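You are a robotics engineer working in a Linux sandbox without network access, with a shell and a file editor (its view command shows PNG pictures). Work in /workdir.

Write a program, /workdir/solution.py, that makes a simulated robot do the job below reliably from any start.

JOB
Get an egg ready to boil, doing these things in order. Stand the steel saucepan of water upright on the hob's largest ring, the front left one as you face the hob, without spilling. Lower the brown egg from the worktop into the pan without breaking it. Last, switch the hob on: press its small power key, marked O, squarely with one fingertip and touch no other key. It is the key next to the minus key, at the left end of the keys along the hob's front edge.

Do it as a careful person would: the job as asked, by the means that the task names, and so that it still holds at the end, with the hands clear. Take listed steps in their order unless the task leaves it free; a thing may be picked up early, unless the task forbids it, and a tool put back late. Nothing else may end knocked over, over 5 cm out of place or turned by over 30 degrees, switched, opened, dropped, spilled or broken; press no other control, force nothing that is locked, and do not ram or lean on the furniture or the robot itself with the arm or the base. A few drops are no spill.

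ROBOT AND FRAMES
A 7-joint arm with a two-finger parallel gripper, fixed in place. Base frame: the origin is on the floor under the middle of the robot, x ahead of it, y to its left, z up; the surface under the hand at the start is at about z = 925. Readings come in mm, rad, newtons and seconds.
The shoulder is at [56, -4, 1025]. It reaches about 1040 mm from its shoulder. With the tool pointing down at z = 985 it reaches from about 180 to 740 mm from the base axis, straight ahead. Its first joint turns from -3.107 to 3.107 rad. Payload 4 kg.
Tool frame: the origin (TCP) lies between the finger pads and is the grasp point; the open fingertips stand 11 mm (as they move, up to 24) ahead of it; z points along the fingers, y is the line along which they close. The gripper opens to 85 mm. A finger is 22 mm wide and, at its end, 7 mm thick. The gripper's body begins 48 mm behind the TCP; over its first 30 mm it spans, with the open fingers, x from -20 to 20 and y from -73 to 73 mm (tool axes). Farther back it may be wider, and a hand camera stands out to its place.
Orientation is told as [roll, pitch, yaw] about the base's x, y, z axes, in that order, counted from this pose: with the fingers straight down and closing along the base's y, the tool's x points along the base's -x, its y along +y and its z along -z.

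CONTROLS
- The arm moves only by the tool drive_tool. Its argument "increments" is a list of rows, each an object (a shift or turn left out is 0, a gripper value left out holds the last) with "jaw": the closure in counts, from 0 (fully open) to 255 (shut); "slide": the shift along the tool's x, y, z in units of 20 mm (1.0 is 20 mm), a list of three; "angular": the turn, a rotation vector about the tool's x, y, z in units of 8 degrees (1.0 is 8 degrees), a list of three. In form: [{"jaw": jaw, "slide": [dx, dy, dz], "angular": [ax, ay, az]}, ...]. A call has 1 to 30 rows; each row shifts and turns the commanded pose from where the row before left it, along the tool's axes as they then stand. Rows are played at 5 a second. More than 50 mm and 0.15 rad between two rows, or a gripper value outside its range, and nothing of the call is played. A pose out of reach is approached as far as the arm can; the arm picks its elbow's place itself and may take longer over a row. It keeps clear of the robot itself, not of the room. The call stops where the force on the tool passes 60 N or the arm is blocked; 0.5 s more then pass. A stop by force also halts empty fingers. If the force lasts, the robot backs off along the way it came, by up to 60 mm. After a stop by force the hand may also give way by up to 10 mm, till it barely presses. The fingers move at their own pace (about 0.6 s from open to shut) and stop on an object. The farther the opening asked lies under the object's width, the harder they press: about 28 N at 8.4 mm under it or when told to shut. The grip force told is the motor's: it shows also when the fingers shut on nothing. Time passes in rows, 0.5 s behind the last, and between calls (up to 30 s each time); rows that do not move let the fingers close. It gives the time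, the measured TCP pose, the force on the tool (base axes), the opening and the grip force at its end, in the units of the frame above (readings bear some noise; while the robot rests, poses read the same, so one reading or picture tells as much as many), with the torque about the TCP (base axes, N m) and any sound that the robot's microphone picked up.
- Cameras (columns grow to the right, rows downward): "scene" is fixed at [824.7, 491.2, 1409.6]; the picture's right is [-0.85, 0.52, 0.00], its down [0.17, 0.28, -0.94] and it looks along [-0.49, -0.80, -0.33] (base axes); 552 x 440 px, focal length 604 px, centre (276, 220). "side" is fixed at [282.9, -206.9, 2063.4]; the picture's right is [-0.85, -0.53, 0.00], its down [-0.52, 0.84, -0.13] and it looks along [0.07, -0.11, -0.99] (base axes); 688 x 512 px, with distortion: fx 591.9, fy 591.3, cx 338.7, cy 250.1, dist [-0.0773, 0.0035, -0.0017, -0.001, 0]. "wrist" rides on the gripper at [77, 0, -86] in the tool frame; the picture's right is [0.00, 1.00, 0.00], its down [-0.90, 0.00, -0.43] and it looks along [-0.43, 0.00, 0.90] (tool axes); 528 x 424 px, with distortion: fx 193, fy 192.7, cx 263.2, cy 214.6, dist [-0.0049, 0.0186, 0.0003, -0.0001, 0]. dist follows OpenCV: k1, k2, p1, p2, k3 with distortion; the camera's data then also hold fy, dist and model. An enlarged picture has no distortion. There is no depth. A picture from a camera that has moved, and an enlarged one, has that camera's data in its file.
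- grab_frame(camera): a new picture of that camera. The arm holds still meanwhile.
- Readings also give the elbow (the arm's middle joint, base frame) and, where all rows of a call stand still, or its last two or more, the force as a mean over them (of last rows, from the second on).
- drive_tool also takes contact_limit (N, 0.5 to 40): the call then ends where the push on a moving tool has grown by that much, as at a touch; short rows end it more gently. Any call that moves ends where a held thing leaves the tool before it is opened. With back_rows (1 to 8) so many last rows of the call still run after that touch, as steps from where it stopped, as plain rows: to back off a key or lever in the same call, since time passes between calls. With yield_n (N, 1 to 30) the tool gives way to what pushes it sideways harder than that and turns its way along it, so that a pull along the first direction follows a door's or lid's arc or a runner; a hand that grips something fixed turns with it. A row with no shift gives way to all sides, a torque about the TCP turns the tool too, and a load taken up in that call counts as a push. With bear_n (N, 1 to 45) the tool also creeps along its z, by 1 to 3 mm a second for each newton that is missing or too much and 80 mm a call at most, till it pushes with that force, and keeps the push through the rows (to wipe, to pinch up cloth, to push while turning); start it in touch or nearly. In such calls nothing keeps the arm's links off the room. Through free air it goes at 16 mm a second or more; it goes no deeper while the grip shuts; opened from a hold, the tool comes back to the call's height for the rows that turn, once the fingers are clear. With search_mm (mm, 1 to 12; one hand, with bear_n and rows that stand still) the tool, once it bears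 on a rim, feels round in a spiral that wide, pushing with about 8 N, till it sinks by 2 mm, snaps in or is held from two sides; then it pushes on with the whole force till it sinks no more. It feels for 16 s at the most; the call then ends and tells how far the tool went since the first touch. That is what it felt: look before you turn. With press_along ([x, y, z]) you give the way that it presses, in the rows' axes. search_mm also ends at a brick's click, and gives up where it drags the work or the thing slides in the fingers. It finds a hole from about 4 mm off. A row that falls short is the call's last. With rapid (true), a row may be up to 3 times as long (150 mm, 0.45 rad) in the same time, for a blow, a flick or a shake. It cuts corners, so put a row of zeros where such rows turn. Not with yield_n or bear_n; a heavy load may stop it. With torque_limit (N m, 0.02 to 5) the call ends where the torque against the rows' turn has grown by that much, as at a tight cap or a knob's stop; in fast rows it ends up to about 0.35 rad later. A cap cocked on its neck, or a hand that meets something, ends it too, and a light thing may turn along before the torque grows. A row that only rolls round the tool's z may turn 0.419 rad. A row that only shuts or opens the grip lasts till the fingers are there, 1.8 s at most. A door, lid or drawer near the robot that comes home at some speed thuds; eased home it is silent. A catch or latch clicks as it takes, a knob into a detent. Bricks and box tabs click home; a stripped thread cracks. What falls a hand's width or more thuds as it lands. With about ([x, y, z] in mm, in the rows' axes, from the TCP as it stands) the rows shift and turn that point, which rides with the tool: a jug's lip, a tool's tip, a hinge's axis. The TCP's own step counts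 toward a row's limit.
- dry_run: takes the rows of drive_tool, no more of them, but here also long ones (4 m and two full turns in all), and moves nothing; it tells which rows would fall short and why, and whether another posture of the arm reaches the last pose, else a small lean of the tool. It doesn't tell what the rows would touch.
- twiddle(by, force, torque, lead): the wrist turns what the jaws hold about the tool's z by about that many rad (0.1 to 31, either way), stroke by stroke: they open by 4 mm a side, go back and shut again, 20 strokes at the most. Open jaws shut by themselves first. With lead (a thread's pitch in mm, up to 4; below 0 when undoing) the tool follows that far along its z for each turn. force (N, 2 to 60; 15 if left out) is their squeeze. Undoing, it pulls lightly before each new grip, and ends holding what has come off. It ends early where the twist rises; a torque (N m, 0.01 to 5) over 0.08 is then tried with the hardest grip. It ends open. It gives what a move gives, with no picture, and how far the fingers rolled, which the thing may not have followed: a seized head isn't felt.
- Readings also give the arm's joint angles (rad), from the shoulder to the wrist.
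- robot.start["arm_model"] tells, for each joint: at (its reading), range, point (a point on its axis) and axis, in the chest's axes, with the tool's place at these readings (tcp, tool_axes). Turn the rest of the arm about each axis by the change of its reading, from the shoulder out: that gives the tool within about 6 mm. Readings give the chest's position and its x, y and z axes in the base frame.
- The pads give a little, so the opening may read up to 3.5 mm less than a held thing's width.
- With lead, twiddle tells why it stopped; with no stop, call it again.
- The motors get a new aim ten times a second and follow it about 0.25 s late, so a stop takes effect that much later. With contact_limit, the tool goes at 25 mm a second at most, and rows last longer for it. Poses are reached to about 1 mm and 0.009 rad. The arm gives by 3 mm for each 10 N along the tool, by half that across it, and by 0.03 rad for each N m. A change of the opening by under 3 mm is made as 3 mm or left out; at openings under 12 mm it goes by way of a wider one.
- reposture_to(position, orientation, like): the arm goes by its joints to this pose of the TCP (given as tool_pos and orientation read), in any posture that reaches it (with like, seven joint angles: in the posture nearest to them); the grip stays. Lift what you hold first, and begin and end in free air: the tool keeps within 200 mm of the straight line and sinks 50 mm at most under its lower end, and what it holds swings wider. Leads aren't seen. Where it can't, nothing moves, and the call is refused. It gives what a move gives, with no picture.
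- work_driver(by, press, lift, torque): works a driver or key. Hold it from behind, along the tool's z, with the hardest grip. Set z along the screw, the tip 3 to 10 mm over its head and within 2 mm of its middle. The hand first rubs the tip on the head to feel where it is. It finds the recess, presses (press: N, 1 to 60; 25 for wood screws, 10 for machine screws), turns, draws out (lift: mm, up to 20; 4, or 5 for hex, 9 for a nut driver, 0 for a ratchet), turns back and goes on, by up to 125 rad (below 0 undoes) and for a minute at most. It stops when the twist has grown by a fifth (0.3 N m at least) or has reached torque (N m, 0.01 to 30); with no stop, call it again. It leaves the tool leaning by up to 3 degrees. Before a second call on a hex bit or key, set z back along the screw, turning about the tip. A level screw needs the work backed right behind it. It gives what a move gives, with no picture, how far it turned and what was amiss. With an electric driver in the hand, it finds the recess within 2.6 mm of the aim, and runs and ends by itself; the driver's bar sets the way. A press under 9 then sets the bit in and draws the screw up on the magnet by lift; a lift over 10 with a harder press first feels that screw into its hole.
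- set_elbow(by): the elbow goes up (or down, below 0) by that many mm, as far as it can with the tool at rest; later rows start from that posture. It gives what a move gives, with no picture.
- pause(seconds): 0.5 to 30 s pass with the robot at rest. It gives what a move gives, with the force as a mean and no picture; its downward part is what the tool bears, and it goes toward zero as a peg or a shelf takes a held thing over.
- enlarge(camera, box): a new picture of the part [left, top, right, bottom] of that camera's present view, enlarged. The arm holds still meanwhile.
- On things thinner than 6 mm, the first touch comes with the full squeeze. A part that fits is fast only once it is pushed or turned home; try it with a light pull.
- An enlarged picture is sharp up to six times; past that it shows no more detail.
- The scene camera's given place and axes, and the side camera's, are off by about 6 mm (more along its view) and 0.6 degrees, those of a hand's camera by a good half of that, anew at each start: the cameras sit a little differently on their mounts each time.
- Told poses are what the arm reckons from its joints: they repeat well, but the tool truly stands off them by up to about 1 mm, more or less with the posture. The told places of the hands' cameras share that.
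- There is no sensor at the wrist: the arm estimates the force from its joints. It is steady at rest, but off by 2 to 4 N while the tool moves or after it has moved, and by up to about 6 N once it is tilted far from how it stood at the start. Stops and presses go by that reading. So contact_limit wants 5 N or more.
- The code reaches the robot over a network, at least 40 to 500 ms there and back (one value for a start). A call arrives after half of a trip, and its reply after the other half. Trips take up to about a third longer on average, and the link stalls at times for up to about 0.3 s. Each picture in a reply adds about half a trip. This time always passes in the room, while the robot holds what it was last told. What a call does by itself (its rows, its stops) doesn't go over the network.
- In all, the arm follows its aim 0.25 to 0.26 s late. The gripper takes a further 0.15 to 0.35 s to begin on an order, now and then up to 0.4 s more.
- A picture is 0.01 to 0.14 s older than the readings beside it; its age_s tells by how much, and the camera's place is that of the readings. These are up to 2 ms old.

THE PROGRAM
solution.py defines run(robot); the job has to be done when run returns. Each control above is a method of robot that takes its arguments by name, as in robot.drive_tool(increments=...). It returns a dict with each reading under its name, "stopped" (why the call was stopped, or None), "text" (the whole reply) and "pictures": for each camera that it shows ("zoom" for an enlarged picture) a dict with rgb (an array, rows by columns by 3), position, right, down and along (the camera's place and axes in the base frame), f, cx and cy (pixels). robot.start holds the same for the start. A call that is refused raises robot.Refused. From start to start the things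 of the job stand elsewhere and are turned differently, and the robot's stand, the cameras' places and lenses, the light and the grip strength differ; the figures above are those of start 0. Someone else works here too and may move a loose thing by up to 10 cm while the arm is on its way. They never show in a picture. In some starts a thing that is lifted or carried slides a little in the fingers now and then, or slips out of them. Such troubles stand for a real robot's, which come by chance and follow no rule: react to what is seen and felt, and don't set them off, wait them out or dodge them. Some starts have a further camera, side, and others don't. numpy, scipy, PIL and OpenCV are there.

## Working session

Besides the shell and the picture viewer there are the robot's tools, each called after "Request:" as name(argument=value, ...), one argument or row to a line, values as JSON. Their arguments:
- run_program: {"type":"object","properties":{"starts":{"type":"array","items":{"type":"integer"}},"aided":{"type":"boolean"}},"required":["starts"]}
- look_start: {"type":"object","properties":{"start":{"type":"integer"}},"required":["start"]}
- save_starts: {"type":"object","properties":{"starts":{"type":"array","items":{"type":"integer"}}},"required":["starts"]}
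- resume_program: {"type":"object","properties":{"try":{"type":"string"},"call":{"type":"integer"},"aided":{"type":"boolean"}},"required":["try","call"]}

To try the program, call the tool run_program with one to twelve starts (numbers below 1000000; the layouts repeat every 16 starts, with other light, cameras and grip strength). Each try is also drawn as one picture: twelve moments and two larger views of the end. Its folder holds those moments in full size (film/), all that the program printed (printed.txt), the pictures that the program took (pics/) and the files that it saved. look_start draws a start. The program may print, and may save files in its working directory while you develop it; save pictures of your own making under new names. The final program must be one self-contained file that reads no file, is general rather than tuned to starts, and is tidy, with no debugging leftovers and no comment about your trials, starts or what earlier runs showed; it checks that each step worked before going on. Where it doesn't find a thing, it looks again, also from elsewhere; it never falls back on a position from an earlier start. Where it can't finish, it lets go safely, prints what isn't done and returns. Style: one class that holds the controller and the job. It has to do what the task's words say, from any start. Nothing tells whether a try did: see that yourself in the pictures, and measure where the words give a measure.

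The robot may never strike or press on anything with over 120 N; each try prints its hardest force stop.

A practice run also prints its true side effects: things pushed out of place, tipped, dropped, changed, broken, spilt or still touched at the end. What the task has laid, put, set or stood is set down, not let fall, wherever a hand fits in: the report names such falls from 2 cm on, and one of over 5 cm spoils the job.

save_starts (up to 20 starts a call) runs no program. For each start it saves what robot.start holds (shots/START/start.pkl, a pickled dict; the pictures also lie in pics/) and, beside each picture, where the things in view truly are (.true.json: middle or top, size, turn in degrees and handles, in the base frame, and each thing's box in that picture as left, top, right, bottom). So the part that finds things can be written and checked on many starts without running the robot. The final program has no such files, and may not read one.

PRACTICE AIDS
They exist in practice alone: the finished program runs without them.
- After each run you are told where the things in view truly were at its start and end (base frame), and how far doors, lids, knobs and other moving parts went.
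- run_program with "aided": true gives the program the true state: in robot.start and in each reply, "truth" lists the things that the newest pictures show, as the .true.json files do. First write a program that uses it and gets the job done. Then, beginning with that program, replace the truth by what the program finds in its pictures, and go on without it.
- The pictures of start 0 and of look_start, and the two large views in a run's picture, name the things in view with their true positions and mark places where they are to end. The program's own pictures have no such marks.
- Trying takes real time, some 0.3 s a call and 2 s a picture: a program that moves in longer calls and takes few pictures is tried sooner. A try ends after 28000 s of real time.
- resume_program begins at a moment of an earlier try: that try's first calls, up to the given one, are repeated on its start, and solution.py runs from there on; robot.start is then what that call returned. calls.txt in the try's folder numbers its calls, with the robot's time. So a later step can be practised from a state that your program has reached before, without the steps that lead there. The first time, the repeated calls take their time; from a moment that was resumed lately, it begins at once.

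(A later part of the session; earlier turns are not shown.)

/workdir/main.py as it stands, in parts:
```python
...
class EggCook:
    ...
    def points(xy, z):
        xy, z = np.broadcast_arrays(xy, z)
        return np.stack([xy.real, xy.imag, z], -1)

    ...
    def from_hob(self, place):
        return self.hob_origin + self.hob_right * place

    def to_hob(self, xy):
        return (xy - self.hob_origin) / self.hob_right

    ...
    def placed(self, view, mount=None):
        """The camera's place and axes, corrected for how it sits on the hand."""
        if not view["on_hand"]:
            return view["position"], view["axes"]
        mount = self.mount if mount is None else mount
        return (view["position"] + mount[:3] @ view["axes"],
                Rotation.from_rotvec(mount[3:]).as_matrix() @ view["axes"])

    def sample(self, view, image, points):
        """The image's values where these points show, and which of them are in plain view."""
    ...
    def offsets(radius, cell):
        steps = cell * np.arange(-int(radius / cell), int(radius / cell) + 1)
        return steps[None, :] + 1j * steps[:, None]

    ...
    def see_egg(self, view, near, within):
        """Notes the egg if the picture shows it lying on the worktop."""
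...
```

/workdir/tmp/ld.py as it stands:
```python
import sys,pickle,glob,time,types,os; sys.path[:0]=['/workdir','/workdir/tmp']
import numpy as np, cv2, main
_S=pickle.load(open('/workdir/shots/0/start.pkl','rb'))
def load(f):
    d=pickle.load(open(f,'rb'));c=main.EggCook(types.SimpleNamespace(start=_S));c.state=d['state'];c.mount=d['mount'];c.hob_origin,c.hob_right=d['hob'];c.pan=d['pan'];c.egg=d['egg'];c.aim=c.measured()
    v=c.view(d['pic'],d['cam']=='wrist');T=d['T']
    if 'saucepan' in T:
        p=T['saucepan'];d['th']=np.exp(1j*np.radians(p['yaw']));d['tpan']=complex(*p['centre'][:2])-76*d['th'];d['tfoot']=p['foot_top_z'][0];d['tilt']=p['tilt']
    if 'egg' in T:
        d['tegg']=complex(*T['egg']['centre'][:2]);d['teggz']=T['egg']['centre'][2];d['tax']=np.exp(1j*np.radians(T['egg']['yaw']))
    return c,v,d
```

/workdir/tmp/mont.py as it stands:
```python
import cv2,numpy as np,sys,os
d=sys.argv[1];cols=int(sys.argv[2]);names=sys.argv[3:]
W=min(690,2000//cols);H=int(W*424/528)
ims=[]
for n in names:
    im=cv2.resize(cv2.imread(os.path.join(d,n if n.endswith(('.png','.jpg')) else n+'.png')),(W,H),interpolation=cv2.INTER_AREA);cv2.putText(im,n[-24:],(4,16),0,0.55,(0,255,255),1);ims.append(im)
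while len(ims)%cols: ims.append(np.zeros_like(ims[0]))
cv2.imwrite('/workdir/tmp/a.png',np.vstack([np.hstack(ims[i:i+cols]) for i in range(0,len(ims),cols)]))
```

View /workdir/tmp/a.png

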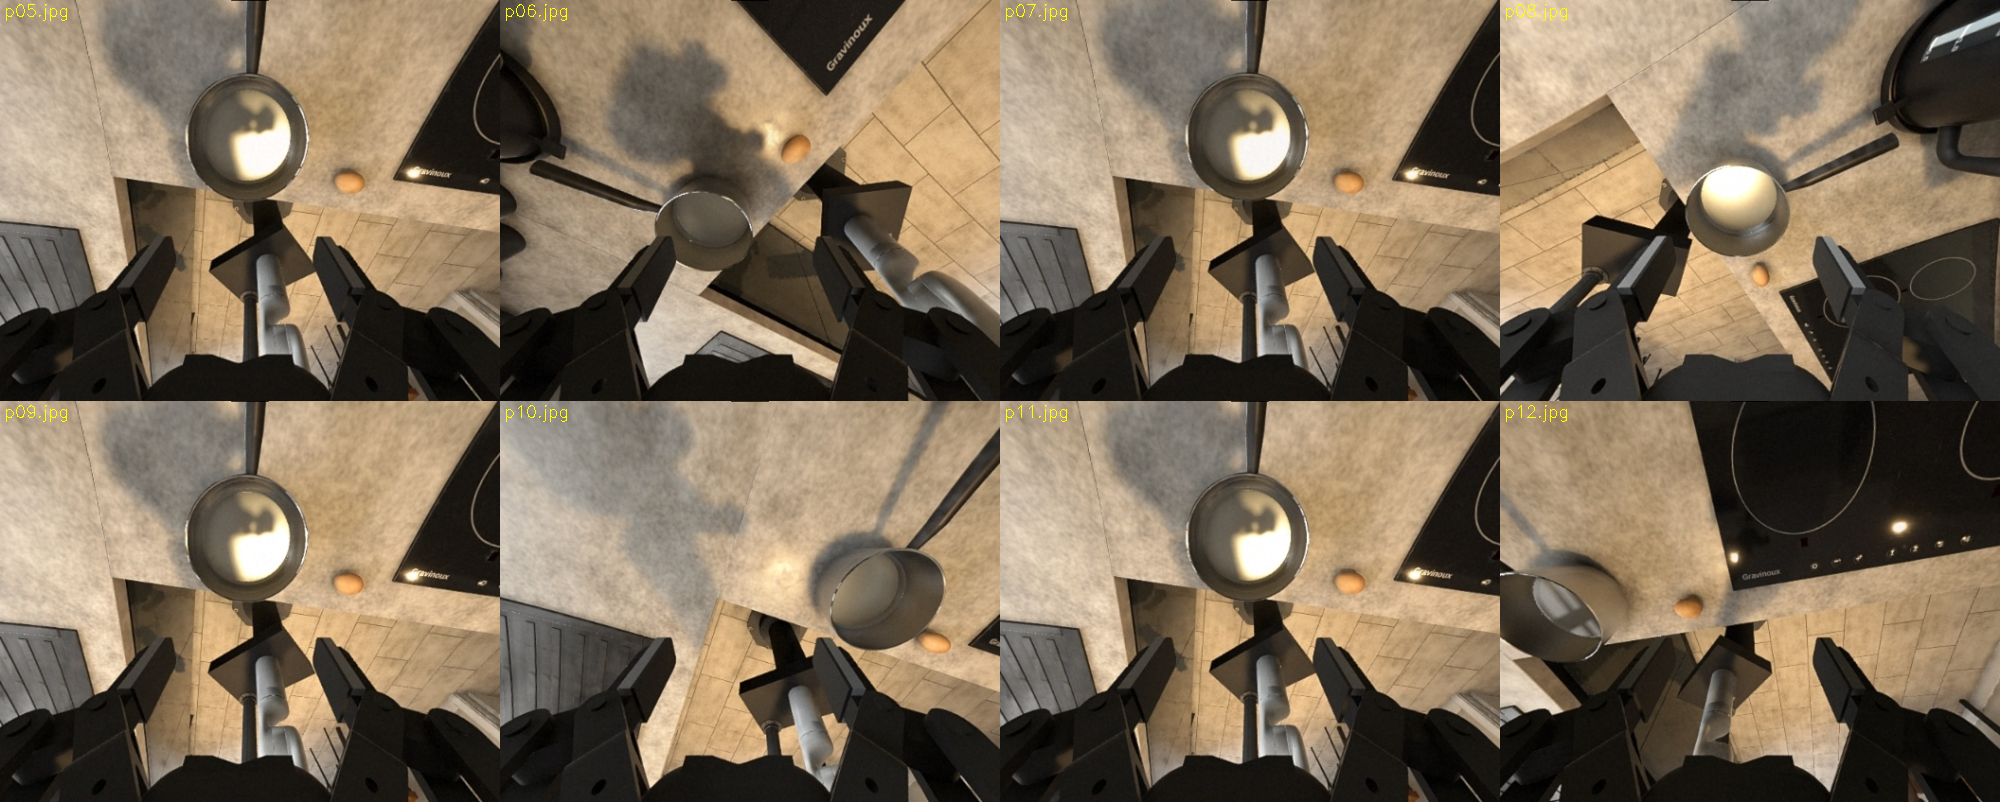

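```bash
cd /workdir; cat runs/010_start13/log.txt | cut -c1-200 | sed -n 16,200p
```

```text
  #9 drive 4 0  t 28.70 [275.7, -584.1, 1140.3, -2.42, 0.06, -0.1] F [0.80 0.20 0.70] op 85.30 0.10 j4/7 0.39 -1.10 
  #10 drive 15   t 32.80 [508.8, -235.2, 1202.3, -0.64, 0.0, 0.0] F [1.00 0.10 -2.70] op 85.30 0.00 j4/7 0.61 -0.10 
  #11 drive 1   t 33.80 [509.7, -237.6, 1200.4, -0.64, 0.0, 0.0] F [0.90 0.00 -1.20] op 85.30 0.00 j4/7 0.61 -0.09 
  #12 PIC 4  pan (602.8,-202.3) -134.0 tilt 0 z 925.0 egg [478.0, -140.0, 945.0] -50.0
spot_pan -> [[(601.6,-201.6) 1.00] [(381.6,-539.4) 0.90] [(499.2,-11.1) 0.68]]
fit_handle -> [<-134.0> 1.01]
see_pan -> True (601.6,-201.6) <-134.0>
  #13 drive 3   t 36.20 [568.1, -180.2, 1199.8, -0.57, 0.02, -0.01] F [-0.40 1.00 -0.40] op 85.30 0.10 j4/7 0.41 -0.20 
  #14 PIC 5  pan (602.8,-202.3) -134.0 tilt 0 z 925.0 egg [478.0, -140.0, 945.0] -50.0
spot_pan -> [[(600.5,-201.5) 0.97]]
fit_handle -> [<-134.0> 0.98]
see_pan -> True (600.5,-201.5) <-134.0>
  #15 drive 3   t 38.50 [508.9, -238.1, 1165.6, -0.64, 0.0, 0.0] F [1.60 1.80 -0.50] op 85.30 0.10 j4/7 0.80 -0.11 
  #16 PIC 6  pan (602.8,-202.3) -134.0 tilt 0 z 925.0 egg [478.0, -140.0, 945.0] -50.0
see_egg -> True (476.7,-138.7) <-51.4>
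plan_carry -> [arr(25, 6) <-134.0>]
  #17 drive 14   t 42.90 [542.7, -143.6, 1099.1, -2.36, 0.03, -0.04] F [2.00 0.20 1.30] op 85.30 0.20 j4/7 1.15 -1.93 
  #18 PIC 7  pan (602.8,-202.3) -134.0 tilt 0 z 925.0 egg [478.0, -140.0, 945.0] -50.0
see_egg -> True (475.9,-138.3) <-50.5>
spot_pan -> [[(600.8,-202.1) 0.97]]
  #19 drive 4 111  t 45.60 [542.7, -143.9, 1099.6, -2.36, 0.04, -0.04] F [2.10 0.10 1.20] op 48.00 0.10 j4/7 1.15 -1.93 
  #20 drive 2   t 46.90 [542.6, -143.9, 1049.8, -2.36, 0.03, -0.04] F [1.10 0.20 0.10] op 48.00 0.10 j4/7 1.29 -1.92 
  #21 drive 11  {'contact_limit': 8} t 50.10 [541.9, -143.7, 993.8, -2.36, 0.03, -0.04] F [2.40 0.80 -0.40] op 48.00 0.00 j4/7 1.43 -1.90 
  #22 drive 4 255  t 52.80 [543.5, -145.3, 994.8, -2.35, 0.04, -0.04] F [3.60 -1.20 -0.50] op 5.20 20.30 j4/7 1.43 -1.90 
take_pan -> [arr(25, 6) <-134.0>]
  #23 drive 7   t 55.10 [542.1, -144.0, 1022.5, -2.36, 0.03, -0.04] F [3.20 0.90 -12.00] op 9.70 20.00 j4/7 1.36 -1.91 
  #24 PIC 8  pan (599.8,-197.4) -133.0 tilt 9 z 916.0 egg [478.0, -140.0, 945.0] -50.0
  #25 drive 12  {'contact_limit': 15} t 71.40 [382.1, -454.4, 1022.5, -2.36, 0.03, -0.04] F [1.60 -0.20 -10.40] op 9.20 20.30 j4/7 1.15 -1.19 
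  #26 PIC 9  pan (441.9,-508.5) -132.0 tilt 9 z 913.0 egg [478.0, -140.0, 945.0] -50.0
  #27 drive 12  {'contact_limit': 15} t 79.20 [265.8, -553.0, 1022.5, -2.36, 0.03, -0.04] F [2.00 0.50 -10.90] op 8.80 21.80 j4/7 0.98 -0.94 
  #28 PIC 10  pan (326.9,-607.5) -132.0 tilt 9 z 909.0 egg [478.0, -140.0, 945.0] -50.0
  #29 drive 11  {'contact_limit': 14} t 83.00 [266.3, -553.8, 1004.3, -2.35, 0.05, -0.06] F [2.60 1.20 -1.80] op 5.20 20.50 j4/7 1.06 -0.91 
  #30 drive 4 195  t 87.10 [264.9, -551.8, 1004.0, -2.36, 0.04, -0.04] F [0.60 1.10 -0.20] op 20.00 0.00 j4/7 1.04 -0.93 
  #31 drive 4 111  t 89.40 [264.9, -552.0, 1003.8, -2.36, 0.04, -0.04] F [0.30 0.90 -0.40] op 48.00 0.00 j4/7 1.04 -0.93 
  #32 drive 6   t 91.50 [265.3, -553.5, 1057.8, -2.37, 0.04, -0.04] F [2.20 -0.30 0.20] op 48.00 0.10 j4/7 0.88 -0.96 
  #33 drive 1   t 92.70 [265.1, -552.3, 1060.8, -2.35, 0.04, -0.04] F [2.00 0.70 -0.70] op 48.00 0.10 j4/7 0.88 -0.95 
carry_pan -> None
  #34 drive 4 0  t 94.90 [265.2, -552.3, 1060.9, -2.35, 0.04, -0.04] F [2.10 0.70 -0.80] op 84.80 0.10 j4/7 0.87 -0.95 
  #35 drive 2   t 96.20 [265.1, -552.0, 1099.5, -2.35, 0.04, -0.04] F [1.50 0.00 -0.90] op 84.80 0.00 j4/7 0.73 -0.97 
  #36 drive 12   t 99.50 [289.0, -558.8, 1160.9, -0.97, 0.07, -0.1] F [1.00 0.40 -0.60] op 84.80 0.00 j4/7 0.41 0.28 
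  #37 PIC 11  pan (323.8,-609.3) -134.0 tilt 0 z 931.0 egg [478.0, -140.0, 945.0] -50.0
spot_pan -> [[(322.4,-608.9) 1.00]]
stand_pan -> None
  #38 drive 4 0  t 101.80 [289.4, -558.4, 1160.9, -0.97, 0.07, -0.1] F [0.50 -0.50 -0.50] op 84.80 0.00 j4/7 0.42 0.28 
  #39 drive 16   t 106.10 [443.9, -119.0, 1166.2, -0.55, -0.01, 0.0] F [1.30 0.70 -2.00] op 84.80 0.00 j4/7 1.22 -0.24 
  #40 drive 1   t 107.20 [447.5, -120.9, 1165.1, -0.55, 0.01, -0.0] F [-1.00 -0.20 -0.80] op 84.80 0.20 j4/7 1.23 -0.23 
  #41 PIC 12  pan (323.8,-609.3) -134.0 tilt 0 z 931.0 egg [478.0, -140.0, 945.0] -50.0
see_egg -> False (475.9,-138.3) <-50.5>
  #42 drive 7   t 110.30 [443.9, -149.9, 1165.6, 0.35, 0.0, 0.0] F [1.10 0.90 -0.20] op 84.80 0.00 j4/7 1.20 0.72 
  #43 PIC 13  pan (323.8,-609.3) -134.0 tilt 0 z 931.0 egg [478.0, -140.0, 945.0] -50.0
see_egg -> True (476.7,-137.6) <126.7>
  #44 drive 10   t 113.90 [476.5, -137.6, 1099.5, -0.92, 0.0, 0.0] F [0.70 -0.10 -0.70] op 84.80 0.20 j4/7 1.33 -0.57 
  #45 drive 3   t 115.40 [477.2, -137.8, 1028.8, -0.92, 0.0, 0.0] F [1.60 0.60 1.90] op 84.80 0.10 j4/7 1.52 -0.56 
  #46 PIC 14  pan (323.8,-609.3) -134.0 tilt 0 z 931.0 egg [478.0, -140.0, 945.0] -50.0
see_egg -> True (476.7,-138.8) <127.9>
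  #47 drive 4 51  t 118.10 [477.2, -137.9, 1029.2, -0.93, 0.0, 0.0] F [1.10 0.10 2.00] op 68.00 0.10 j4/7 1.52 -0.57 
  #48 drive 2   t 119.30 [477.5, -138.3, 998.7, -0.9, -0.0, 0.0] F [1.90 0.80 1.40] op 68.00 0.00 j4/7 1.58 -0.54 
  #49 drive 12  {'contact_limit': 6} t 122.70 [477.9, -138.9, 953.5, -0.9, 0.0, 0.0] F [0.80 -0.20 0.30] op 68.00 0.10 j4/7 1.67 -0.53 
  #50 PIC 15  pan (323.8,-609.3) -134.0 tilt 0 z 931.0 egg [478.0, -140.0, 945.0] -50.0
  #51 drive 4 117  t 125.30 [477.9, -139.0, 953.7, -0.9, 0.0, 0.0] F [0.90 0.10 0.10] op 46.10 0.00 j4/7 1.67 -0.53 
  #52 drive 4 152  t 127.40 [478.0, -138.9, 953.9, -0.9, 0.0, 0.0] F [1.10 0.10 0.40] op 40.00 12.50 j4/7 1.67 -0.53 
take_egg -> True
  #53 drive 3   t 128.90 [477.8, -139.0, 968.5, -0.9, 0.0, 0.0] F [1.20 1.10 -2.30] op 40.00 11.70 j4/7 1.64 -0.53 
  #54 PIC 16  pan (323.8,-609.3) -134.0 tilt 0 z 931.0 egg [479.0, -140.0, 960.0] -50.0
  #55 drive 7   t 131.80 [476.8, -138.5, 1094.1, -0.9, 0.0, 0.0] F [1.80 0.00 -1.00] op 40.00 12.50 j4/7 1.34 -0.54 
  #56 drive 25   t 137.70 [318.1, -593.5, 1092.4, -1.16, 0.12, -0.26] F [1.80 0.90 -1.70] op 40.00 12.50 j4/7 0.87 0.12 
  #57 drive 1   t 138.80 [314.8, -592.8, 1095.6, -1.16, 0.11, -0.26] F [1.50 -0.60 -2.60] op 40.00 12.20 j4/7 0.86 0.12 
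  #58 drive 1   t 140.00 [315.3, -592.9, 1070.6, -1.16, 0.11, -0.26] F [1.50 -0.50 -2.20] op 40.00 11.90 j4/7 0.95 0.13 
  #59 PIC 17  pan (323.8,-609.3) -134.0 tilt 0 z 931.0 egg [317.0, -596.0, 1063.0] -64.0
  #60 drive 19  {'contact_limit': 7} t 145.20 [324.9, -615.7, 980.7, -1.16, 0.11, -0.25] F [0.40 0.80 -0.10] op 40.00 12.30 j4/7 1.06 0.15 
  #61 PIC 18  pan (323.8,-609.3) -134.0 tilt 0 z 931.0 egg [327.0, -619.0, 974.0] -64.0
  #62 drive 24  {'contact_limit': 5} t 150.90 [326.7, -620.6, 966.4, -1.16, 0.11, -0.26] F [-0.20 0.80 0.90] op 40.00 12.50 j4/7 1.06 0.15 STOP stopped in row 21: the force on the tool changed by as m
  #63 PIC 19  pan (323.8,-609.3) -134.0 tilt 0 z 931.0 egg [328.0, -624.0, 959.0] -64.0
  #64 drive 4 105  t 153.60 [326.7, -620.8, 966.4, -1.16, 0.11, -0.26] F [-0.10 0.70 0.70] op 49.60 0.00 j4/7 1.06 0.15 
  #65 drive 11   t 156.70 [315.3, -592.3, 1070.0, -1.16, 0.11, -0.26] F [0.70 0.10 -0.90] op 49.60 0.10 j4/7 0.95 0.13 
  #66 drive 4 0  t 158.90 [315.1, -592.1, 1069.5, -1.17, 0.11, -0.26] F [1.00 -0.90 -1.80] op 85.30 0.10 j4/7 0.96 0.12 
  #67 drive 2   t 160.30 [315.2, -592.7, 1100.4, -1.17, 0.11, -0.26] F [-0.80 -0.60 -0.60] op 85.30 0.10 j4/7 0.85 0.11 
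  #68 drive 3   t 161.80 [286.7, -555.0, 1161.8, -0.98, 0.07, -0.1] F [0.80 -0.10 -1.50] op 85.30 0.00 j4/7 0.46 0.27 
  #69 PIC 20  pan (323.8,-609.3) -134.0 tilt 0 z 931.0 egg [329.0, -628.0, 956.0] -63.0
lower_egg -> None
  #70 drive 6   t 164.60 [167.6, -458.6, 1100.1, -1.05, 0.0, -0.01] F [0.90 -0.20 -1.30] op 85.30 0.10 j4/7 1.22 0.39 
  #71 PIC 21  pan (323.8,-609.3) -134.0 tilt 0 z 931.0 egg [329.0, -628.0, 956.0] -63.0
  #72 drive 4 135  t 167.60 [168.3, -458.6, 1100.0, -1.05, -0.0, -0.0] F [0.90 0.60 -0.60] op 39.60 0.00 j4/7 1.22 0.39 
  #73 drive 11   t 170.70 [177.2, -486.9, 1100.5, -2.36, -0.0, -0.0] F [0.40 0.90 -1.00] op 40.00 0.10 j4/7 1.11 -0.82 
  #74 drive 4   t 172.40 [177.4, -486.9, 982.9, -2.36, -0.0, -0.0] F [-0.40 0.70 -0.30] op 39.60 0.10 j4/7 1.41 -0.78 
  #75 drive 4   t 174.10 [177.4, -486.9, 959.9, -2.36, -0.0, -0.0] F [1.50 0.90 0.00] op 39.60 0.10 j4/7 1.46 -0.76 
  #76 PIC 22  pan (323.8,-609.3) -134.0 tilt 0 z 931.0 egg [329.0, -628.0, 956.0] -63.0
  #77 drive 17  {'contact_limit': 7} t 178.40 [176.9, -487.2, 953.8, -2.36, 0.0, -0.01] F [0.20 1.80 0.60] op 39.60 0.10 j4/7 1.47 -0.75 STOP stopped in row 14: the force on the tool changed by as muc
  HEARD click 77
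  #78 drive 1   t 179.40 [176.6, -487.4, 982.3, -2.36, -0.0, 0.0] F [0.20 -0.10 -1.10] op 39.60 0.10 j4/7 1.41 -0.77 
switch_on -> None
  #79 drive 6   t 181.50 [177.4, -488.3, 1149.2, -2.36, -0.0, 0.0] F [2.30 2.40 -1.20] op 39.60 0.00 j4/7 0.92 -0.83 
```

```bash
cd /workdir; for s in 0 1 2 3 4 5 7 10 14 15; do echo == $s; grep fit_hob runs/010_start$s/log.txt | tail -1; tail -7 runs/010_start$s/log.txt | grep -v PIC | grep -v switch_on| cut -c1-220; done
```

```text
== 0
fit_hob -> True (292.5,-646.2) <-134.2> [2.63, 3.93, 9.39, 0.0, -0.01, 0.01]
  #73 drive 4   t 143.00 [142.7, -524.4, 960.9, -2.34, -0.0, -0.0] F [-2.50 -1.50 1.70] op 40.30 0.00 j4/7 1.33 -0.75 
  #75 drive 17  {'contact_limit': 7} t 147.10 [143.0, -524.5, 953.4, -2.34, 0.0, -0.01] F [-3.00 0.00 1.90] op 40.30 0.00 j4/7 1.35 -0.74 STOP stopped in row 16: the force on the tool changed by as much as was asked; the
  HEARD click 75
  #76 drive 2   t 148.10 [142.7, -524.4, 982.7, -2.35, -0.0, 0.0] F [-0.90 0.00 0.80] op 40.30 0.20 j4/7 1.28 -0.76 
  #77 drive 6   t 150.00 [143.5, -525.4, 1149.3, -2.35, -0.0, 0.01] F [-1.00 -0.30 -0.80] op 40.30 0.00 j4/7 0.74 -0.81 
== 1
fit_hob -> True (327.1,-682.7) <-134.9> [-3.67, -0.73, 7.54, 0.0, -0.0, 0.01]
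  #69 drive 4   t 141.60 [179.4, -560.3, 959.3, -2.35, -0.0, -0.0] F [0.70 -0.10 2.60] op 39.60 0.10 j4/7 1.15 -0.80 
  #71 drive 17  {'contact_limit': 7} t 145.30 [179.3, -560.3, 953.4, -2.35, 0.01, -0.01] F [1.30 0.50 2.60] op 39.60 1.00 j4/7 1.18 -0.79 STOP stopped in row 13: the force on the tool changed by as much as was asked; the
  HEARD click 71
  #72 drive 2   t 146.30 [178.9, -559.5, 983.1, -2.36, 0.0, 0.0] F [0.90 1.60 -0.40] op 39.60 0.00 j4/7 1.09 -0.81 
  #73 drive 6   t 148.30 [179.1, -561.0, 1150.3, -2.36, -0.0, 0.0] F [1.30 0.80 -0.30] op 39.60 0.00 j4/7 0.41 -0.90 
== 2
fit_hob -> True (293.0,-647.4) <-134.9> [0.11, -0.68, 1.66, 0.0, 0.01, 0.0]
  #71 drive 4   t 137.20 [143.6, -523.4, 960.4, -2.35, -0.0, -0.0] F [0.20 -1.50 0.90] op 40.40 0.00 j4/7 1.33 -0.77 
  #73 drive 17  {'contact_limit': 7} t 141.00 [144.0, -524.3, 954.0, -2.35, 0.0, 0.0] F [-0.20 -0.50 2.00] op 40.40 0.00 j4/7 1.34 -0.77 STOP stopped in row 15: the force on the tool changed by as much as was asked; the 
  HEARD click 73
  #74 drive 1   t 141.90 [144.8, -523.3, 982.5, -2.35, -0.0, -0.0] F [-1.40 -1.10 0.60] op 40.40 0.10 j4/7 1.29 -0.78 
  #75 drive 6   t 143.80 [145.1, -523.1, 1149.2, -2.35, -0.0, -0.0] F [-1.10 1.50 1.50] op 40.40 0.10 j4/7 0.76 -0.82 
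== 3
fit_hob -> True (254.5,-682.6) <-134.9> [0.38, -1.48, 1.69, 0.0, 0.0, 0.0]
  #73 drive 4   t 141.00 [106.7, -559.4, 959.3, -2.35, 0.0, 0.0] F [-1.60 -1.10 -0.90] op 40.00 0.00 j4/7 1.20 -0.73 
  #75 drive 17  {'contact_limit': 7} t 144.60 [106.7, -559.6, 953.5, -2.35, 0.0, -0.0] F [-1.60 0.50 0.80] op 40.00 0.10 j4/7 1.21 -0.72 STOP stopped in row 13: the force on the tool changed by as much as was asked; the 
  HEARD click 75
  #76 drive 2   t 145.70 [106.5, -558.2, 982.7, -2.36, -0.01, 0.0] F [-2.30 -2.00 -2.40] op 40.00 0.10 j4/7 1.15 -0.74 
  #77 drive 6   t 147.60 [106.1, -558.8, 1149.7, -2.36, -0.01, 0.0] F [-0.50 -0.20 -0.80] op 40.00 0.10 j4/7 0.55 -0.79 
== 4
fit_hob -> True (289.9,-718.3) <-134.5> [-0.9, -2.25, 2.12, 0.01, -0.0, 0.01]
  #69 drive 4   t 139.00 [141.2, -595.9, 959.2, -2.34, 0.0, 0.0] F [-0.40 1.20 1.40] op 40.30 0.00 j4/7 1.00 -0.76 
  #71 drive 17  {'contact_limit': 7} t 142.80 [141.1, -596.2, 953.5, -2.34, 0.0, -0.0] F [1.30 2.30 1.70] op 40.30 0.10 j4/7 1.02 -0.75 STOP stopped in row 14: the force on the tool changed by as much as was asked; the c
  HEARD click 71
  #72 drive 2   t 143.90 [140.9, -596.2, 982.3, -2.35, -0.01, 0.0] F [0.60 0.20 -1.20] op 40.30 0.00 j4/7 0.94 -0.77 
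  #73 drive 6   t 145.80 [140.6, -597.5, 1148.7, -2.35, 0.01, -0.07] F [-0.40 0.10 -0.60] op 40.30 0.10 j4/7 0.36 -0.84 
== 5
fit_hob -> True (325.8,-611.5) <-135.0> [-1.38, 4.12, 1.97, 0.0, 0.0, -0.01]
  #69 drive 4   t 142.20 [177.0, -487.7, 959.7, -2.36, 0.0, 0.0] F [-0.10 3.00 0.10] op 40.80 0.00 j4/7 1.44 -0.97 
  #71 drive 17  {'contact_limit': 7} t 145.80 [177.9, -489.2, 953.5, -2.36, 0.01, -0.01] F [-0.40 1.90 1.80] op 40.30 0.10 j4/7 1.45 -0.97 STOP stopped in row 13: the force on the tool changed by as much as was asked; th
  HEARD click 71
  #72 drive 2   t 147.00 [176.6, -487.4, 983.0, -2.36, -0.01, 0.01] F [0.40 3.00 -0.80] op 40.80 0.00 j4/7 1.38 -0.98 
  #73 drive 6   t 148.90 [178.2, -489.1, 1149.6, -2.36, -0.01, 0.01] F [0.10 1.90 1.00] op 40.80 0.10 j4/7 0.88 -0.98 
== 7
fit_hob -> True (291.7,-647.7) <-134.4> [-1.5, -0.12, 2.73, -0.0, -0.01, 0.02]
  #74 drive 4   t 139.20 [143.5, -525.3, 960.6, -2.35, 0.0, 0.0] F [-0.40 1.50 0.80] op 40.00 0.20 j4/7 1.33 -0.67 
  #76 drive 17  {'contact_limit': 7} t 142.60 [142.8, -526.1, 953.5, -2.35, 0.0, 0.0] F [-0.80 1.90 2.20] op 40.00 0.10 j4/7 1.34 -0.66 STOP stopped in row 14: the force on the tool changed by as much as was asked; the c
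  HEARD click 76
  #77 drive 2   t 143.60 [142.7, -525.4, 983.3, -2.35, 0.0, 0.0] F [0.20 1.00 0.00] op 40.00 0.00 j4/7 1.28 -0.68 
  #78 drive 6   t 145.50 [142.3, -525.3, 1149.5, -2.35, 0.0, 0.0] F [0.30 1.30 -0.20] op 40.00 0.10 j4/7 0.76 -0.75 
== 10
fit_hob -> True (254.4,-612.6) <-134.9> [1.83, 3.86, -0.22, 0.0, 0.0, 0.0]
  #76 drive 4   t 134.70 [106.1, -489.0, 960.1, -2.35, 0.0, 0.0] F [1.00 -0.40 2.10] op 40.40 0.10 j4/7 1.49 -0.71 
  #78 drive 17  {'contact_limit': 7} t 138.20 [106.5, -489.3, 954.2, -2.35, 0.0, -0.0] F [1.60 0.90 5.00] op 40.40 0.00 j4/7 1.50 -0.71 STOP stopped in row 14: the force on the tool changed by as much as was asked; the c
  HEARD click 78
  #79 drive 1   t 138.90 [105.9, -488.6, 981.9, -2.35, -0.0, 0.0] F [-0.10 0.20 -0.40] op 40.40 0.10 j4/7 1.44 -0.72 
  #80 drive 6   t 140.60 [106.7, -489.6, 1149.7, -2.35, -0.01, 0.0] F [0.90 0.00 1.00] op 40.40 0.00 j4/7 0.95 -0.75 
== 14
fit_hob -> True (362.5,-646.3) <-135.1> [0.58, 1.56, 0.68, 0.0, 0.0, -0.01]
  #84 drive 4   t 143.40 [215.2, -521.2, 959.6, -2.36, -0.0, -0.0] F [-1.00 -2.30 1.10] op 40.10 0.10 j4/7 1.29 -0.74 
  #86 drive 17  {'contact_limit': 7} t 146.30 [214.8, -521.5, 954.0, -2.36, -0.0, -0.0] F [-1.20 -1.50 3.10] op 40.10 0.00 j4/7 1.30 -0.74 STOP stopped in row 11: the force on the tool changed by as much as was asked; th
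  HEARD click 86
  #87 drive 1   t 147.00 [216.1, -522.3, 982.9, -2.36, 0.01, 0.0] F [-1.50 -2.80 0.30] op 40.10 0.10 j4/7 1.23 -0.76 
  #88 drive 6   t 148.80 [214.7, -522.7, 1149.5, -2.36, 0.0, 0.0] F [-1.40 -1.10 1.80] op 39.60 0.00 j4/7 0.67 -0.87 
== 15
fit_hob -> True (254.4,-610.7) <-134.7> [-1.4, 0.18, -1.53, -0.0, 0.0, 0.01]
  #70 drive 17  {'contact_limit': 7} t 143.20 [106.0, -487.5, 954.2, -2.35, 0.0, 0.0] F [0.20 1.10 1.30] op 40.30 0.00 j4/7 1.50 -0.70 STOP stopped in row 14: the force on the tool changed by as much as was asked; the co
  HEARD click 70
  #71 drive 1   t 144.00 [106.1, -487.6, 982.4, -2.35, -0.0, 0.0] F [-0.10 -0.50 -0.90] op 40.30 0.10 j4/7 1.45 -0.71 
  #72 drive 6   t 146.60 [106.3, -489.5, 1147.9, -2.36, -0.0, 0.0] F [-0.20 -0.60 -1.00] op 40.30 0.10 j4/7 0.96 -0.75 
  #73 drive 1   t 147.40 [106.1, -487.3, 1150.7, -2.35, -0.0, 0.0] F [-0.40 -0.60 -1.00] op 40.30 0.10 j4/7 0.96 -0.74 
```

```bash
cd /workdir/tmp; cat > sc.py <<'E'
import sys,glob,pickle,numpy as np
sys.path.insert(0,'/workdir')
for run in sys.argv[1:]:
  for d in sorted(glob.glob('/workdir/runs/%s_start*'%run),key=lambda s:int(s.split('start')[1])):
    print('==',d.split('/')[-1])
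    last=None
    for f in sorted(glob.glob(d+'/p??.pkl')):
        x=pickle.load(open(f,'rb'));T=x['T'];s=x['state']
        p=T.get('saucepan');e=T.get('egg')
        cur=(tuple(p['centre']),tuple(e['centre']))
        if x['load']=='pan':
            print('  ',f[-7:-4],'z',s['tool_pos'][2],'op',s['opening'],'gf',s['grip_force'],'F',s['ft_force'][2],'M %.2f'%np.hypot(*s['moment'][:2]),'tilt',p['tilt'],'cz',p['centre'][2],p['foot_top_z'])
        elif last and not x['load'] and not lastload and np.abs(np.array(cur)-last).max()>4: print('   moved',f[-7:-4],last,cur)
        last=cur;lastload=x['load']
E
python3 sc.py 010; python3 -c "
import pickle;x=pickle.load(open('/workdir/runs/010_start13/p09.pkl','rb'));print(x['T']['saucepan'],x['T']['egg'],list(x['T']))"
cd ..; for s in 0 1 2 3 4 5 7 10 14 15; do grep -h "contact_limit': 5\|contact_limit': 14" runs/010_start$s/log.txt | cut -c1-170|sed 's/j4.7.\{10\}//; s/stopped in//'; done
```

```text
== 010_start0
   p09 z 1022.3 op 3.1 gf 23.7 F -9.5 M 0.60 tilt 2 cz 1010.0 [946.0, 1075.0]
   p10 z 1022.8 op 3.1 gf 24.4 F -10.4 M 0.67 tilt 2 cz 1011.0 [947.0, 1076.0]
   p11 z 1022.0 op 3.1 gf 24.4 F -8.4 M 0.90 tilt 2 cz 1010.0 [946.0, 1075.0]
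== 010_start1
   p08 z 1021.8 op 5.2 gf 40.5 F -9.0 M 0.84 tilt 2 cz 1010.0 [945.0, 1075.0]
   p09 z 1022.8 op 5.2 gf 40.3 F -9.3 M 0.80 tilt 2 cz 1011.0 [946.0, 1077.0]
   p10 z 1023.8 op 5.2 gf 40.2 F -7.7 M 1.00 tilt 2 cz 1012.0 [947.0, 1078.0]
== 010_start2
   p09 z 1022.5 op 2.8 gf 35.7 F -10.7 M 0.67 tilt 2 cz 1011.0 [947.0, 1076.0]
   p10 z 1022.2 op 2.8 gf 35.8 F -9.0 M 0.48 tilt 2 cz 1011.0 [947.0, 1075.0]
   p11 z 1022.0 op 3.2 gf 35.2 F -9.3 M 0.38 tilt 2 cz 1011.0 [947.0, 1075.0]
== 010_start3
   p09 z 1022.7 op 3.2 gf 30.9 F -12.5 M 1.24 tilt 2 cz 1012.0 [947.0, 1076.0]
   p10 z 1023.8 op 3.2 gf 31.0 F -10.5 M 0.93 tilt 2 cz 1011.0 [947.0, 1076.0]
   p11 z 1023.2 op 3.2 gf 31.1 F -12.6 M 1.15 tilt 2 cz 1011.0 [947.0, 1075.0]
== 010_start4
   p08 z 1022.8 op 3.1 gf 29.7 F -10.3 M 0.79 tilt 1 cz 1012.0 [948.0, 1076.0]
   p09 z 1022.9 op 3.1 gf 29.6 F -9.8 M 0.59 tilt 1 cz 1012.0 [948.0, 1076.0]
   p10 z 1022.1 op 3.1 gf 29.4 F -9.6 M 0.72 tilt 1 cz 1011.0 [947.0, 1075.0]
== 010_start5
   p08 z 1022.2 op 2.9 gf 37.0 F -9.3 M 1.00 tilt 2 cz 1011.0 [947.0, 1075.0]
   p09 z 1022.9 op 2.9 gf 36.2 F -10.2 M 0.63 tilt 2 cz 1011.0 [947.0, 1075.0]
   p10 z 1021.7 op 2.9 gf 36.7 F -10.4 M 0.74 tilt 2 cz 1011.0 [946.0, 1075.0]
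== 010_start6
== 010_start7
   p09 z 1022.5 op 3.5 gf 22.3 F -8.5 M 0.79 tilt 3 cz 1010.0 [944.0, 1077.0]
   p10 z 1022.2 op 4.1 gf 21.3 F -8.4 M 0.75 tilt 3 cz 1010.0 [942.0, 1077.0]
   p11 z 1022.8 op 4.3 gf 22.2 F -9.4 M 0.63 tilt 3 cz 1010.0 [943.0, 1078.0]
== 010_start10
   p09 z 1021.4 op 4.8 gf 40.2 F -8.7 M 0.78 tilt 2 cz 1012.0 [946.0, 1079.0]
   p10 z 1021.9 op 4.8 gf 39.9 F -9.2 M 1.12 tilt 2 cz 1013.0 [948.0, 1077.0]
   p11 z 1021.8 op 4.8 gf 40.1 F -8.9 M 1.01 tilt 2 cz 1013.0 [948.0, 1077.0]
== 010_start13
   p08 z 1022.5 op 9.7 gf 20.0 F -12.0 M 0.94 tilt 9 cz 997.0 [916.0, 1078.0]
   p09 z 1022.5 op 9.2 gf 20.3 F -10.4 M 1.01 tilt 9 cz 996.0 [913.0, 1080.0]
   p10 z 1022.5 op 8.8 gf 21.8 F -10.9 M 0.95 tilt 9 cz 995.0 [909.0, 1080.0]
== 010_start14
   p08 z 1023.7 op 4.8 gf 32.7 F -9.5 M 0.44 tilt 2 cz 1012.0 [948.0, 1076.0]
   p09 z 1023.8 op 4.8 gf 33.6 F -9.1 M 0.92 tilt 2 cz 1012.0 [949.0, 1076.0]
   p10 z 1023.0 op 4.8 gf 33.1 F -9.8 M 1.01 tilt 1 cz 1012.0 [948.0, 1076.0]
== 010_start15
   p07 z 1058.3 op 6.0 gf 22.0 F -10.2 M 0.91 tilt 6 cz 1041.0 [972.0, 1111.0]
   p08 z 1058.3 op 6.5 gf 21.5 F -10.4 M 1.15 tilt 6 cz 1041.0 [971.0, 1111.0]
   p09 z 1058.9 op 6.5 gf 21.7 F -9.1 M 0.88 tilt 6 cz 1041.0 [970.0, 1112.0]
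{'name': 'saucepan', 'centre': [391.0, -565.0, 996.0], 'size': [322.0, 170.0, 122.0], 'yaw': -132.0, 'tilt': 9, 'foot_top_z': [913.0, 1080.0], 'handles': [[324.0, -646.0, 1031.0]]} {'name': 'egg', 'centre': [478.0, -140.0, 945.0], 'size': [55.0, 41.0, 41.0], 'yaw': -50.0, 'tilt': 0, 'foot_top_z': [925.0, 966.0]} ['saucepan', 'hob front left ring', 'egg', 'hob power key', 'hob minus key', 'hob plus key', 'hob one zone key', 'hob two zone key', 'hob three zone key', 'hob four zone key', 'cutlery drawer', 'kettle switch', 'kettle', 'kettle base', 'coffee canister lid', 'coffee canister']
  #31 drive 11  {'contact_limit': 14} t 71.20 [258.0, -572.7, 1002.8, -2.69, 0.03, -0.06] F [-1.80 0.60 -5.10] op 3.10 24.00 1 
  #60 drive 25  {'contact_limit': 5} t 123.40 [294.8, -658.9, 967.0, -1.23, 0.11, -0.29] F [-3.50 0.00 2.30] op 40.30 13.80  STOP  row 16: the for
  #27 drive 11  {'contact_limit': 14} t 69.10 [269.5, -625.7, 1003.3, -2.35, 0.04, -0.05] F [1.80 0.70 -8.20] op 5.20 40.70 0 
  #56 drive 25  {'contact_limit': 5} t 121.30 [334.4, -696.3, 967.3, -1.19, 0.11, -0.28] F [-0.60 1.80 1.10] op 40.00 20.30  STOP  row 16: the for
  #30 drive 11  {'contact_limit': 14} t 68.00 [227.4, -600.6, 1001.6, -2.18, 0.06, -0.05] F [-1.10 2.40 -3.00] op 2.80 35.40 4 
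  #58 drive 25  {'contact_limit': 5} t 117.60 [300.5, -662.1, 966.7, -1.23, 0.11, -0.28] F [-1.40 -0.80 1.20] op 38.80 20.80  STOP  row 19: the fo
  #31 drive 11  {'contact_limit': 14} t 67.10 [219.2, -609.4, 1003.8, -2.71, 0.03, -0.06] F [-0.80 0.00 -7.50] op 2.80 31.10 4 
  #60 drive 25  {'contact_limit': 5} t 121.20 [257.1, -696.6, 965.8, -1.3, 0.08, -0.29] F [-1.90 -0.10 -1.60] op 40.00 17.40  STOP  row 22: the fo
  #28 drive 11  {'contact_limit': 14} t 68.80 [232.6, -662.2, 1002.6, -2.35, -0.12, -0.22] F [-0.10 -1.20 -7.70] op 2.80 29.80 0 
  #56 drive 25  {'contact_limit': 5} t 119.20 [292.3, -732.8, 967.8, -1.27, 0.1, -0.3] F [0.10 0.90 2.40] op 40.30 17.60  STOP  row 16: the force 
  #28 drive 11  {'contact_limit': 14} t 68.30 [254.8, -570.7, 1002.1, -2.09, 0.06, -0.04] F [-1.40 2.20 -5.20] op 2.90 36.50 9 
  #56 drive 24  {'contact_limit': 5} t 122.10 [331.1, -623.4, 965.7, -1.17, 0.11, -0.26] F [-1.70 2.90 -0.30] op 40.00 25.60 7 STOP  row 21: the f
  #33 drive 11  {'contact_limit': 14} t 74.40 [224.2, -601.7, 1002.9, -2.17, 0.05, -0.04] F [-0.50 0.60 -5.20] op 2.70 21.00 2 
  #61 drive 25  {'contact_limit': 5} t 121.40 [298.0, -661.5, 966.6, -1.23, 0.1, -0.28] F [0.10 0.10 -0.20] op 40.00 14.60  STOP  row 18: the forc
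  #29 drive 11  {'contact_limit': 14} t 60.80 [246.5, -531.9, 1002.4, -3.05, 0.01, -0.07] F [0.80 -0.70 -5.10] op 4.80 39.90 9 
  #63 drive 25  {'contact_limit': 5} t 115.20 [256.3, -628.2, 965.1, -1.27, 0.09, -0.29] F [0.90 -0.10 2.50] op 38.80 20.20  STOP  row 19: the for
  #29 drive 11  {'contact_limit': 14} t 63.30 [322.7, -575.5, 1003.0, -2.62, 0.04, -0.06] F [-0.40 -1.80 -5.50] op 4.80 32.90 5 
  #71 drive 25  {'contact_limit': 5} t 125.60 [370.3, -659.4, 968.0, -1.13, 0.13, -0.27] F [0.20 -2.20 2.80] op 40.10 16.30  STOP  row 15: the for
  #26 drive 30  {'contact_limit': 14} t 67.50 [225.8, -535.4, 1002.0, -2.79, 0.03, -0.07] F [0.20 0.00 -2.30] op 2.90 19.20 3 
  #55 drive 25  {'contact_limit': 5} t 119.20 [261.4, -621.9, 967.0, -1.25, 0.1, -0.29] F [1.10 -1.10 0.20] op 40.00 12.90  STOP  row 19: the forc
```

```bash
cd /workdir; python3 tmp/mont.py runs 4 010_start13/p07.jpg 010_start13/p09.jpg 010_start13/p12.jpg 010_start13/p14.jpg 010_start13/p16.jpg 010_start13/p17.jpg 010_start13/p20.jpg 010_start13/p21.jpg
```

```text
(no output)
```

View /workdir/tmp/a.png

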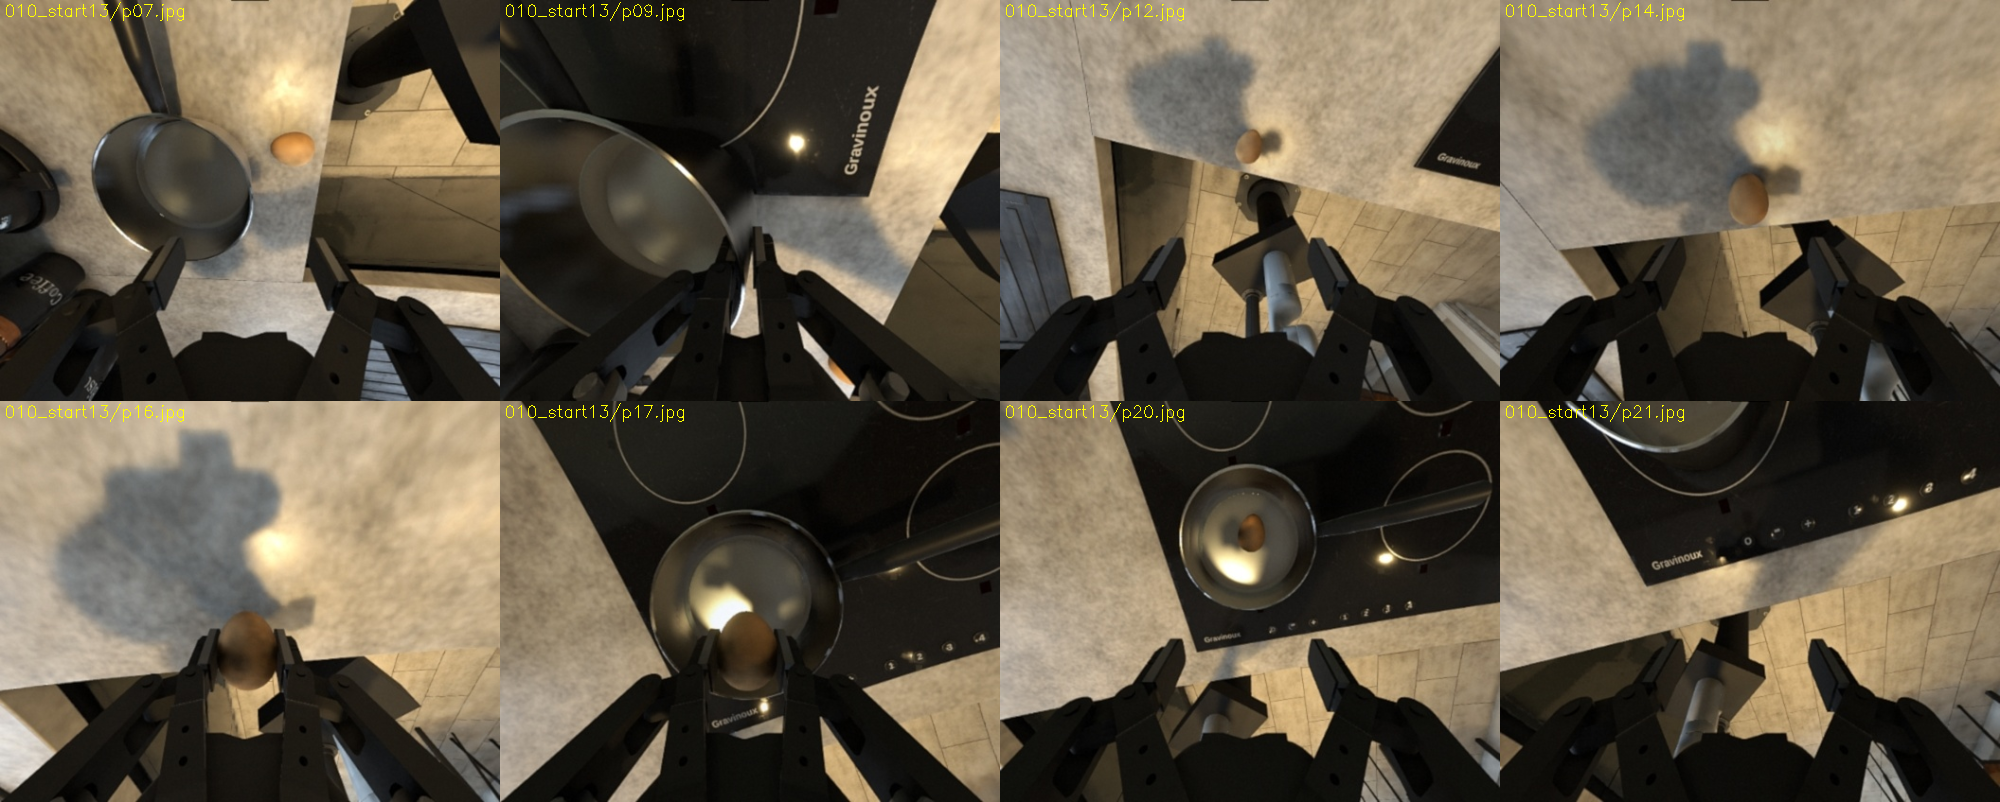

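```bash
cd /workdir/tmp; cat > t_egg.py <<'E'
from ld import *
from multiprocessing import Pool
def job(f):
    c,v,d=load(f)
    if d['cam']!='wrist' or d['load'] or 'egg' not in d['seen'] or abs(d['teggz']-945)>2 or c.hob_origin is None or 'find_hob' in d['by']: return
    P=c.points(np.array([[d['tegg']]]),d['teggz'])
    ring=c.points((d['tegg']+24*np.exp(1j*np.arange(8)*np.pi/4))[None],d['teggz'])
    if not c.sample(v,v['log'],ring)[1].all(): return
    c.pan=d['tpan'];pos=c.placed(v)[0]
    ok=c.see_egg(v,d['tegg']+40,300)
    return f[14:],d['by'][-4:-2],np.linalg.norm(pos-P[0,0]),ok,(abs(c.egg-d['tegg']) if ok else 0),(np.degrees(np.angle((c.egg_axis/d['tax'])**2))/2 if ok else 0)
if __name__=='__main__':
    fs=sorted(sum([glob.glob('/workdir/runs/%s_start*/p??.pkl'%r) for r in sys.argv[1:]],[]))
    R=[r for r in Pool(8).map(job,fs) if r]
    for r in R:
        if not r[3] or r[4]>4 or abs(r[5])>10: print(r[0],r[1],'%.0f'%r[2],r[3],'%.1f %.0f'%r[4:])
    print(len(R),sum(r[3] for r in R),np.median([r[4] for r in R if r[3]]))
E
nproc; OMP_NUM_THREADS=1 python3 t_egg.py 010
```

```text
2
010_start0/p06.pkl ['stand_pan', 'find_egg'] 337 False 0.0 0
010_start0/p07.pkl ['stand_pan', 'find_egg'] 338 False 0.0 0
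010_start0/p14.pkl ['work', 'lower_egg'] 181 False 0.0 0
010_start13/p14.pkl ['work', 'lower_egg'] 191 False 0.0 0
010_start13/p15.pkl ['work', 'lower_egg'] 127 False 0.0 0
010_start14/p07.pkl ['work', 'stand_pan'] 291 False 0.0 0
010_start15/p13.pkl ['work', 'lower_egg'] 122 True 4.1 -1
010_start2/p06.pkl ['stand_pan', 'find_egg'] 392 True 4.2 -2
010_start3/p07.pkl ['stand_pan', 'find_egg'] 336 False 0.0 0
010_start3/p15.pkl ['work', 'lower_egg'] 125 True 4.6 2
010_start4/p07.pkl ['work', 'stand_pan'] 271 True 4.1 1
77 70 2.0901685656053255
```

```bash
cd /workdir/tmp; cat > t_col.py <<'E'
from ld import *
rows=[]
for f in sorted(glob.glob('/workdir/runs/010_start*/p??.pkl')):
    c,v,d=load(f)
    if 'find_egg' not in d['by'] or 'lower_egg' not in d['by']: continue
    def med(xy,z):
        val,seen=c.sample(v,v['log'],c.points(xy,z));return np.median(val[seen],0) if seen.any() else np.full(3,np.nan)
    o=c.offsets(12,2.)
    e=med(d['tegg']+o,945.);k=c.to_hob(d['tegg'])
    w=med(c.from_hob(k+70j+3*o),925.);fl=med(c.from_hob(k.real-310j+2*o),925.)
    ch=lambda a:'%.2f %.2f %.2f'%(a[0]-a[1],a[1]-a[2],a.mean())
    print(f[18:],'egg',ch(e),'| top',ch(w),'| beyond',ch(fl))
E
python3 t_col.py
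```

```text
start0/p13.pkl egg 0.31 0.37 4.64 | top 0.07 0.06 4.82 | beyond 0.10 0.15 3.68
start1/p12.pkl egg 0.24 0.32 4.75 | top 0.01 0.02 4.80 | beyond 0.11 0.13 3.52
start10/p13.pkl egg 0.30 0.39 4.69 | top 0.06 0.06 4.70 | beyond 0.14 0.27 3.40
start10/p14.pkl egg 0.28 0.39 4.81 | top 0.06 0.05 4.72 | beyond 0.18 0.24 3.81
start10/p15.pkl egg nan nan nan | top 0.15 0.23 5.06 | beyond 0.18 0.34 5.17
start10/p16.pkl egg 0.34 0.54 4.95 | top 0.16 0.25 5.22 | beyond 0.21 0.30 3.47
start13/p12.pkl egg 0.25 0.38 4.72 | top 0.11 0.20 5.17 | beyond 0.15 0.31 4.37
start13/p13.pkl egg 0.26 0.37 4.83 | top 0.02 0.04 4.89 | beyond 0.14 0.28 4.10
start14/p12.pkl egg 0.28 0.35 4.46 | top 0.03 0.03 4.60 | beyond 0.22 0.26 2.83
start14/p14.pkl egg 0.28 0.36 4.48 | top 0.03 0.03 4.63 | beyond 0.21 0.29 2.87
start14/p16.pkl egg 0.29 0.36 4.53 | top 0.03 0.03 4.67 | beyond 0.19 0.30 2.93
start15/p11.pkl egg 0.34 0.39 4.62 | top 0.06 0.03 4.85 | beyond 0.06 0.00 3.68
start2/p13.pkl egg 0.31 0.37 4.60 | top 0.03 0.02 4.79 | beyond 0.15 0.22 3.18
start3/p13.pkl egg 0.28 0.42 4.95 | top 0.07 0.10 4.90 | beyond 0.11 0.20 3.80
start4/p12.pkl egg 0.28 0.39 4.62 | top 0.05 0.08 4.69 | beyond 0.15 0.32 3.34
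start5/p12.pkl egg 0.27 0.38 4.83 | top 0.04 0.06 4.73 | beyond 0.09 0.13 3.53
start7/p13.pkl egg 0.19 0.27 4.54 | top -0.04 -0.06 4.64 | beyond 0.08 0.21 3.11
```

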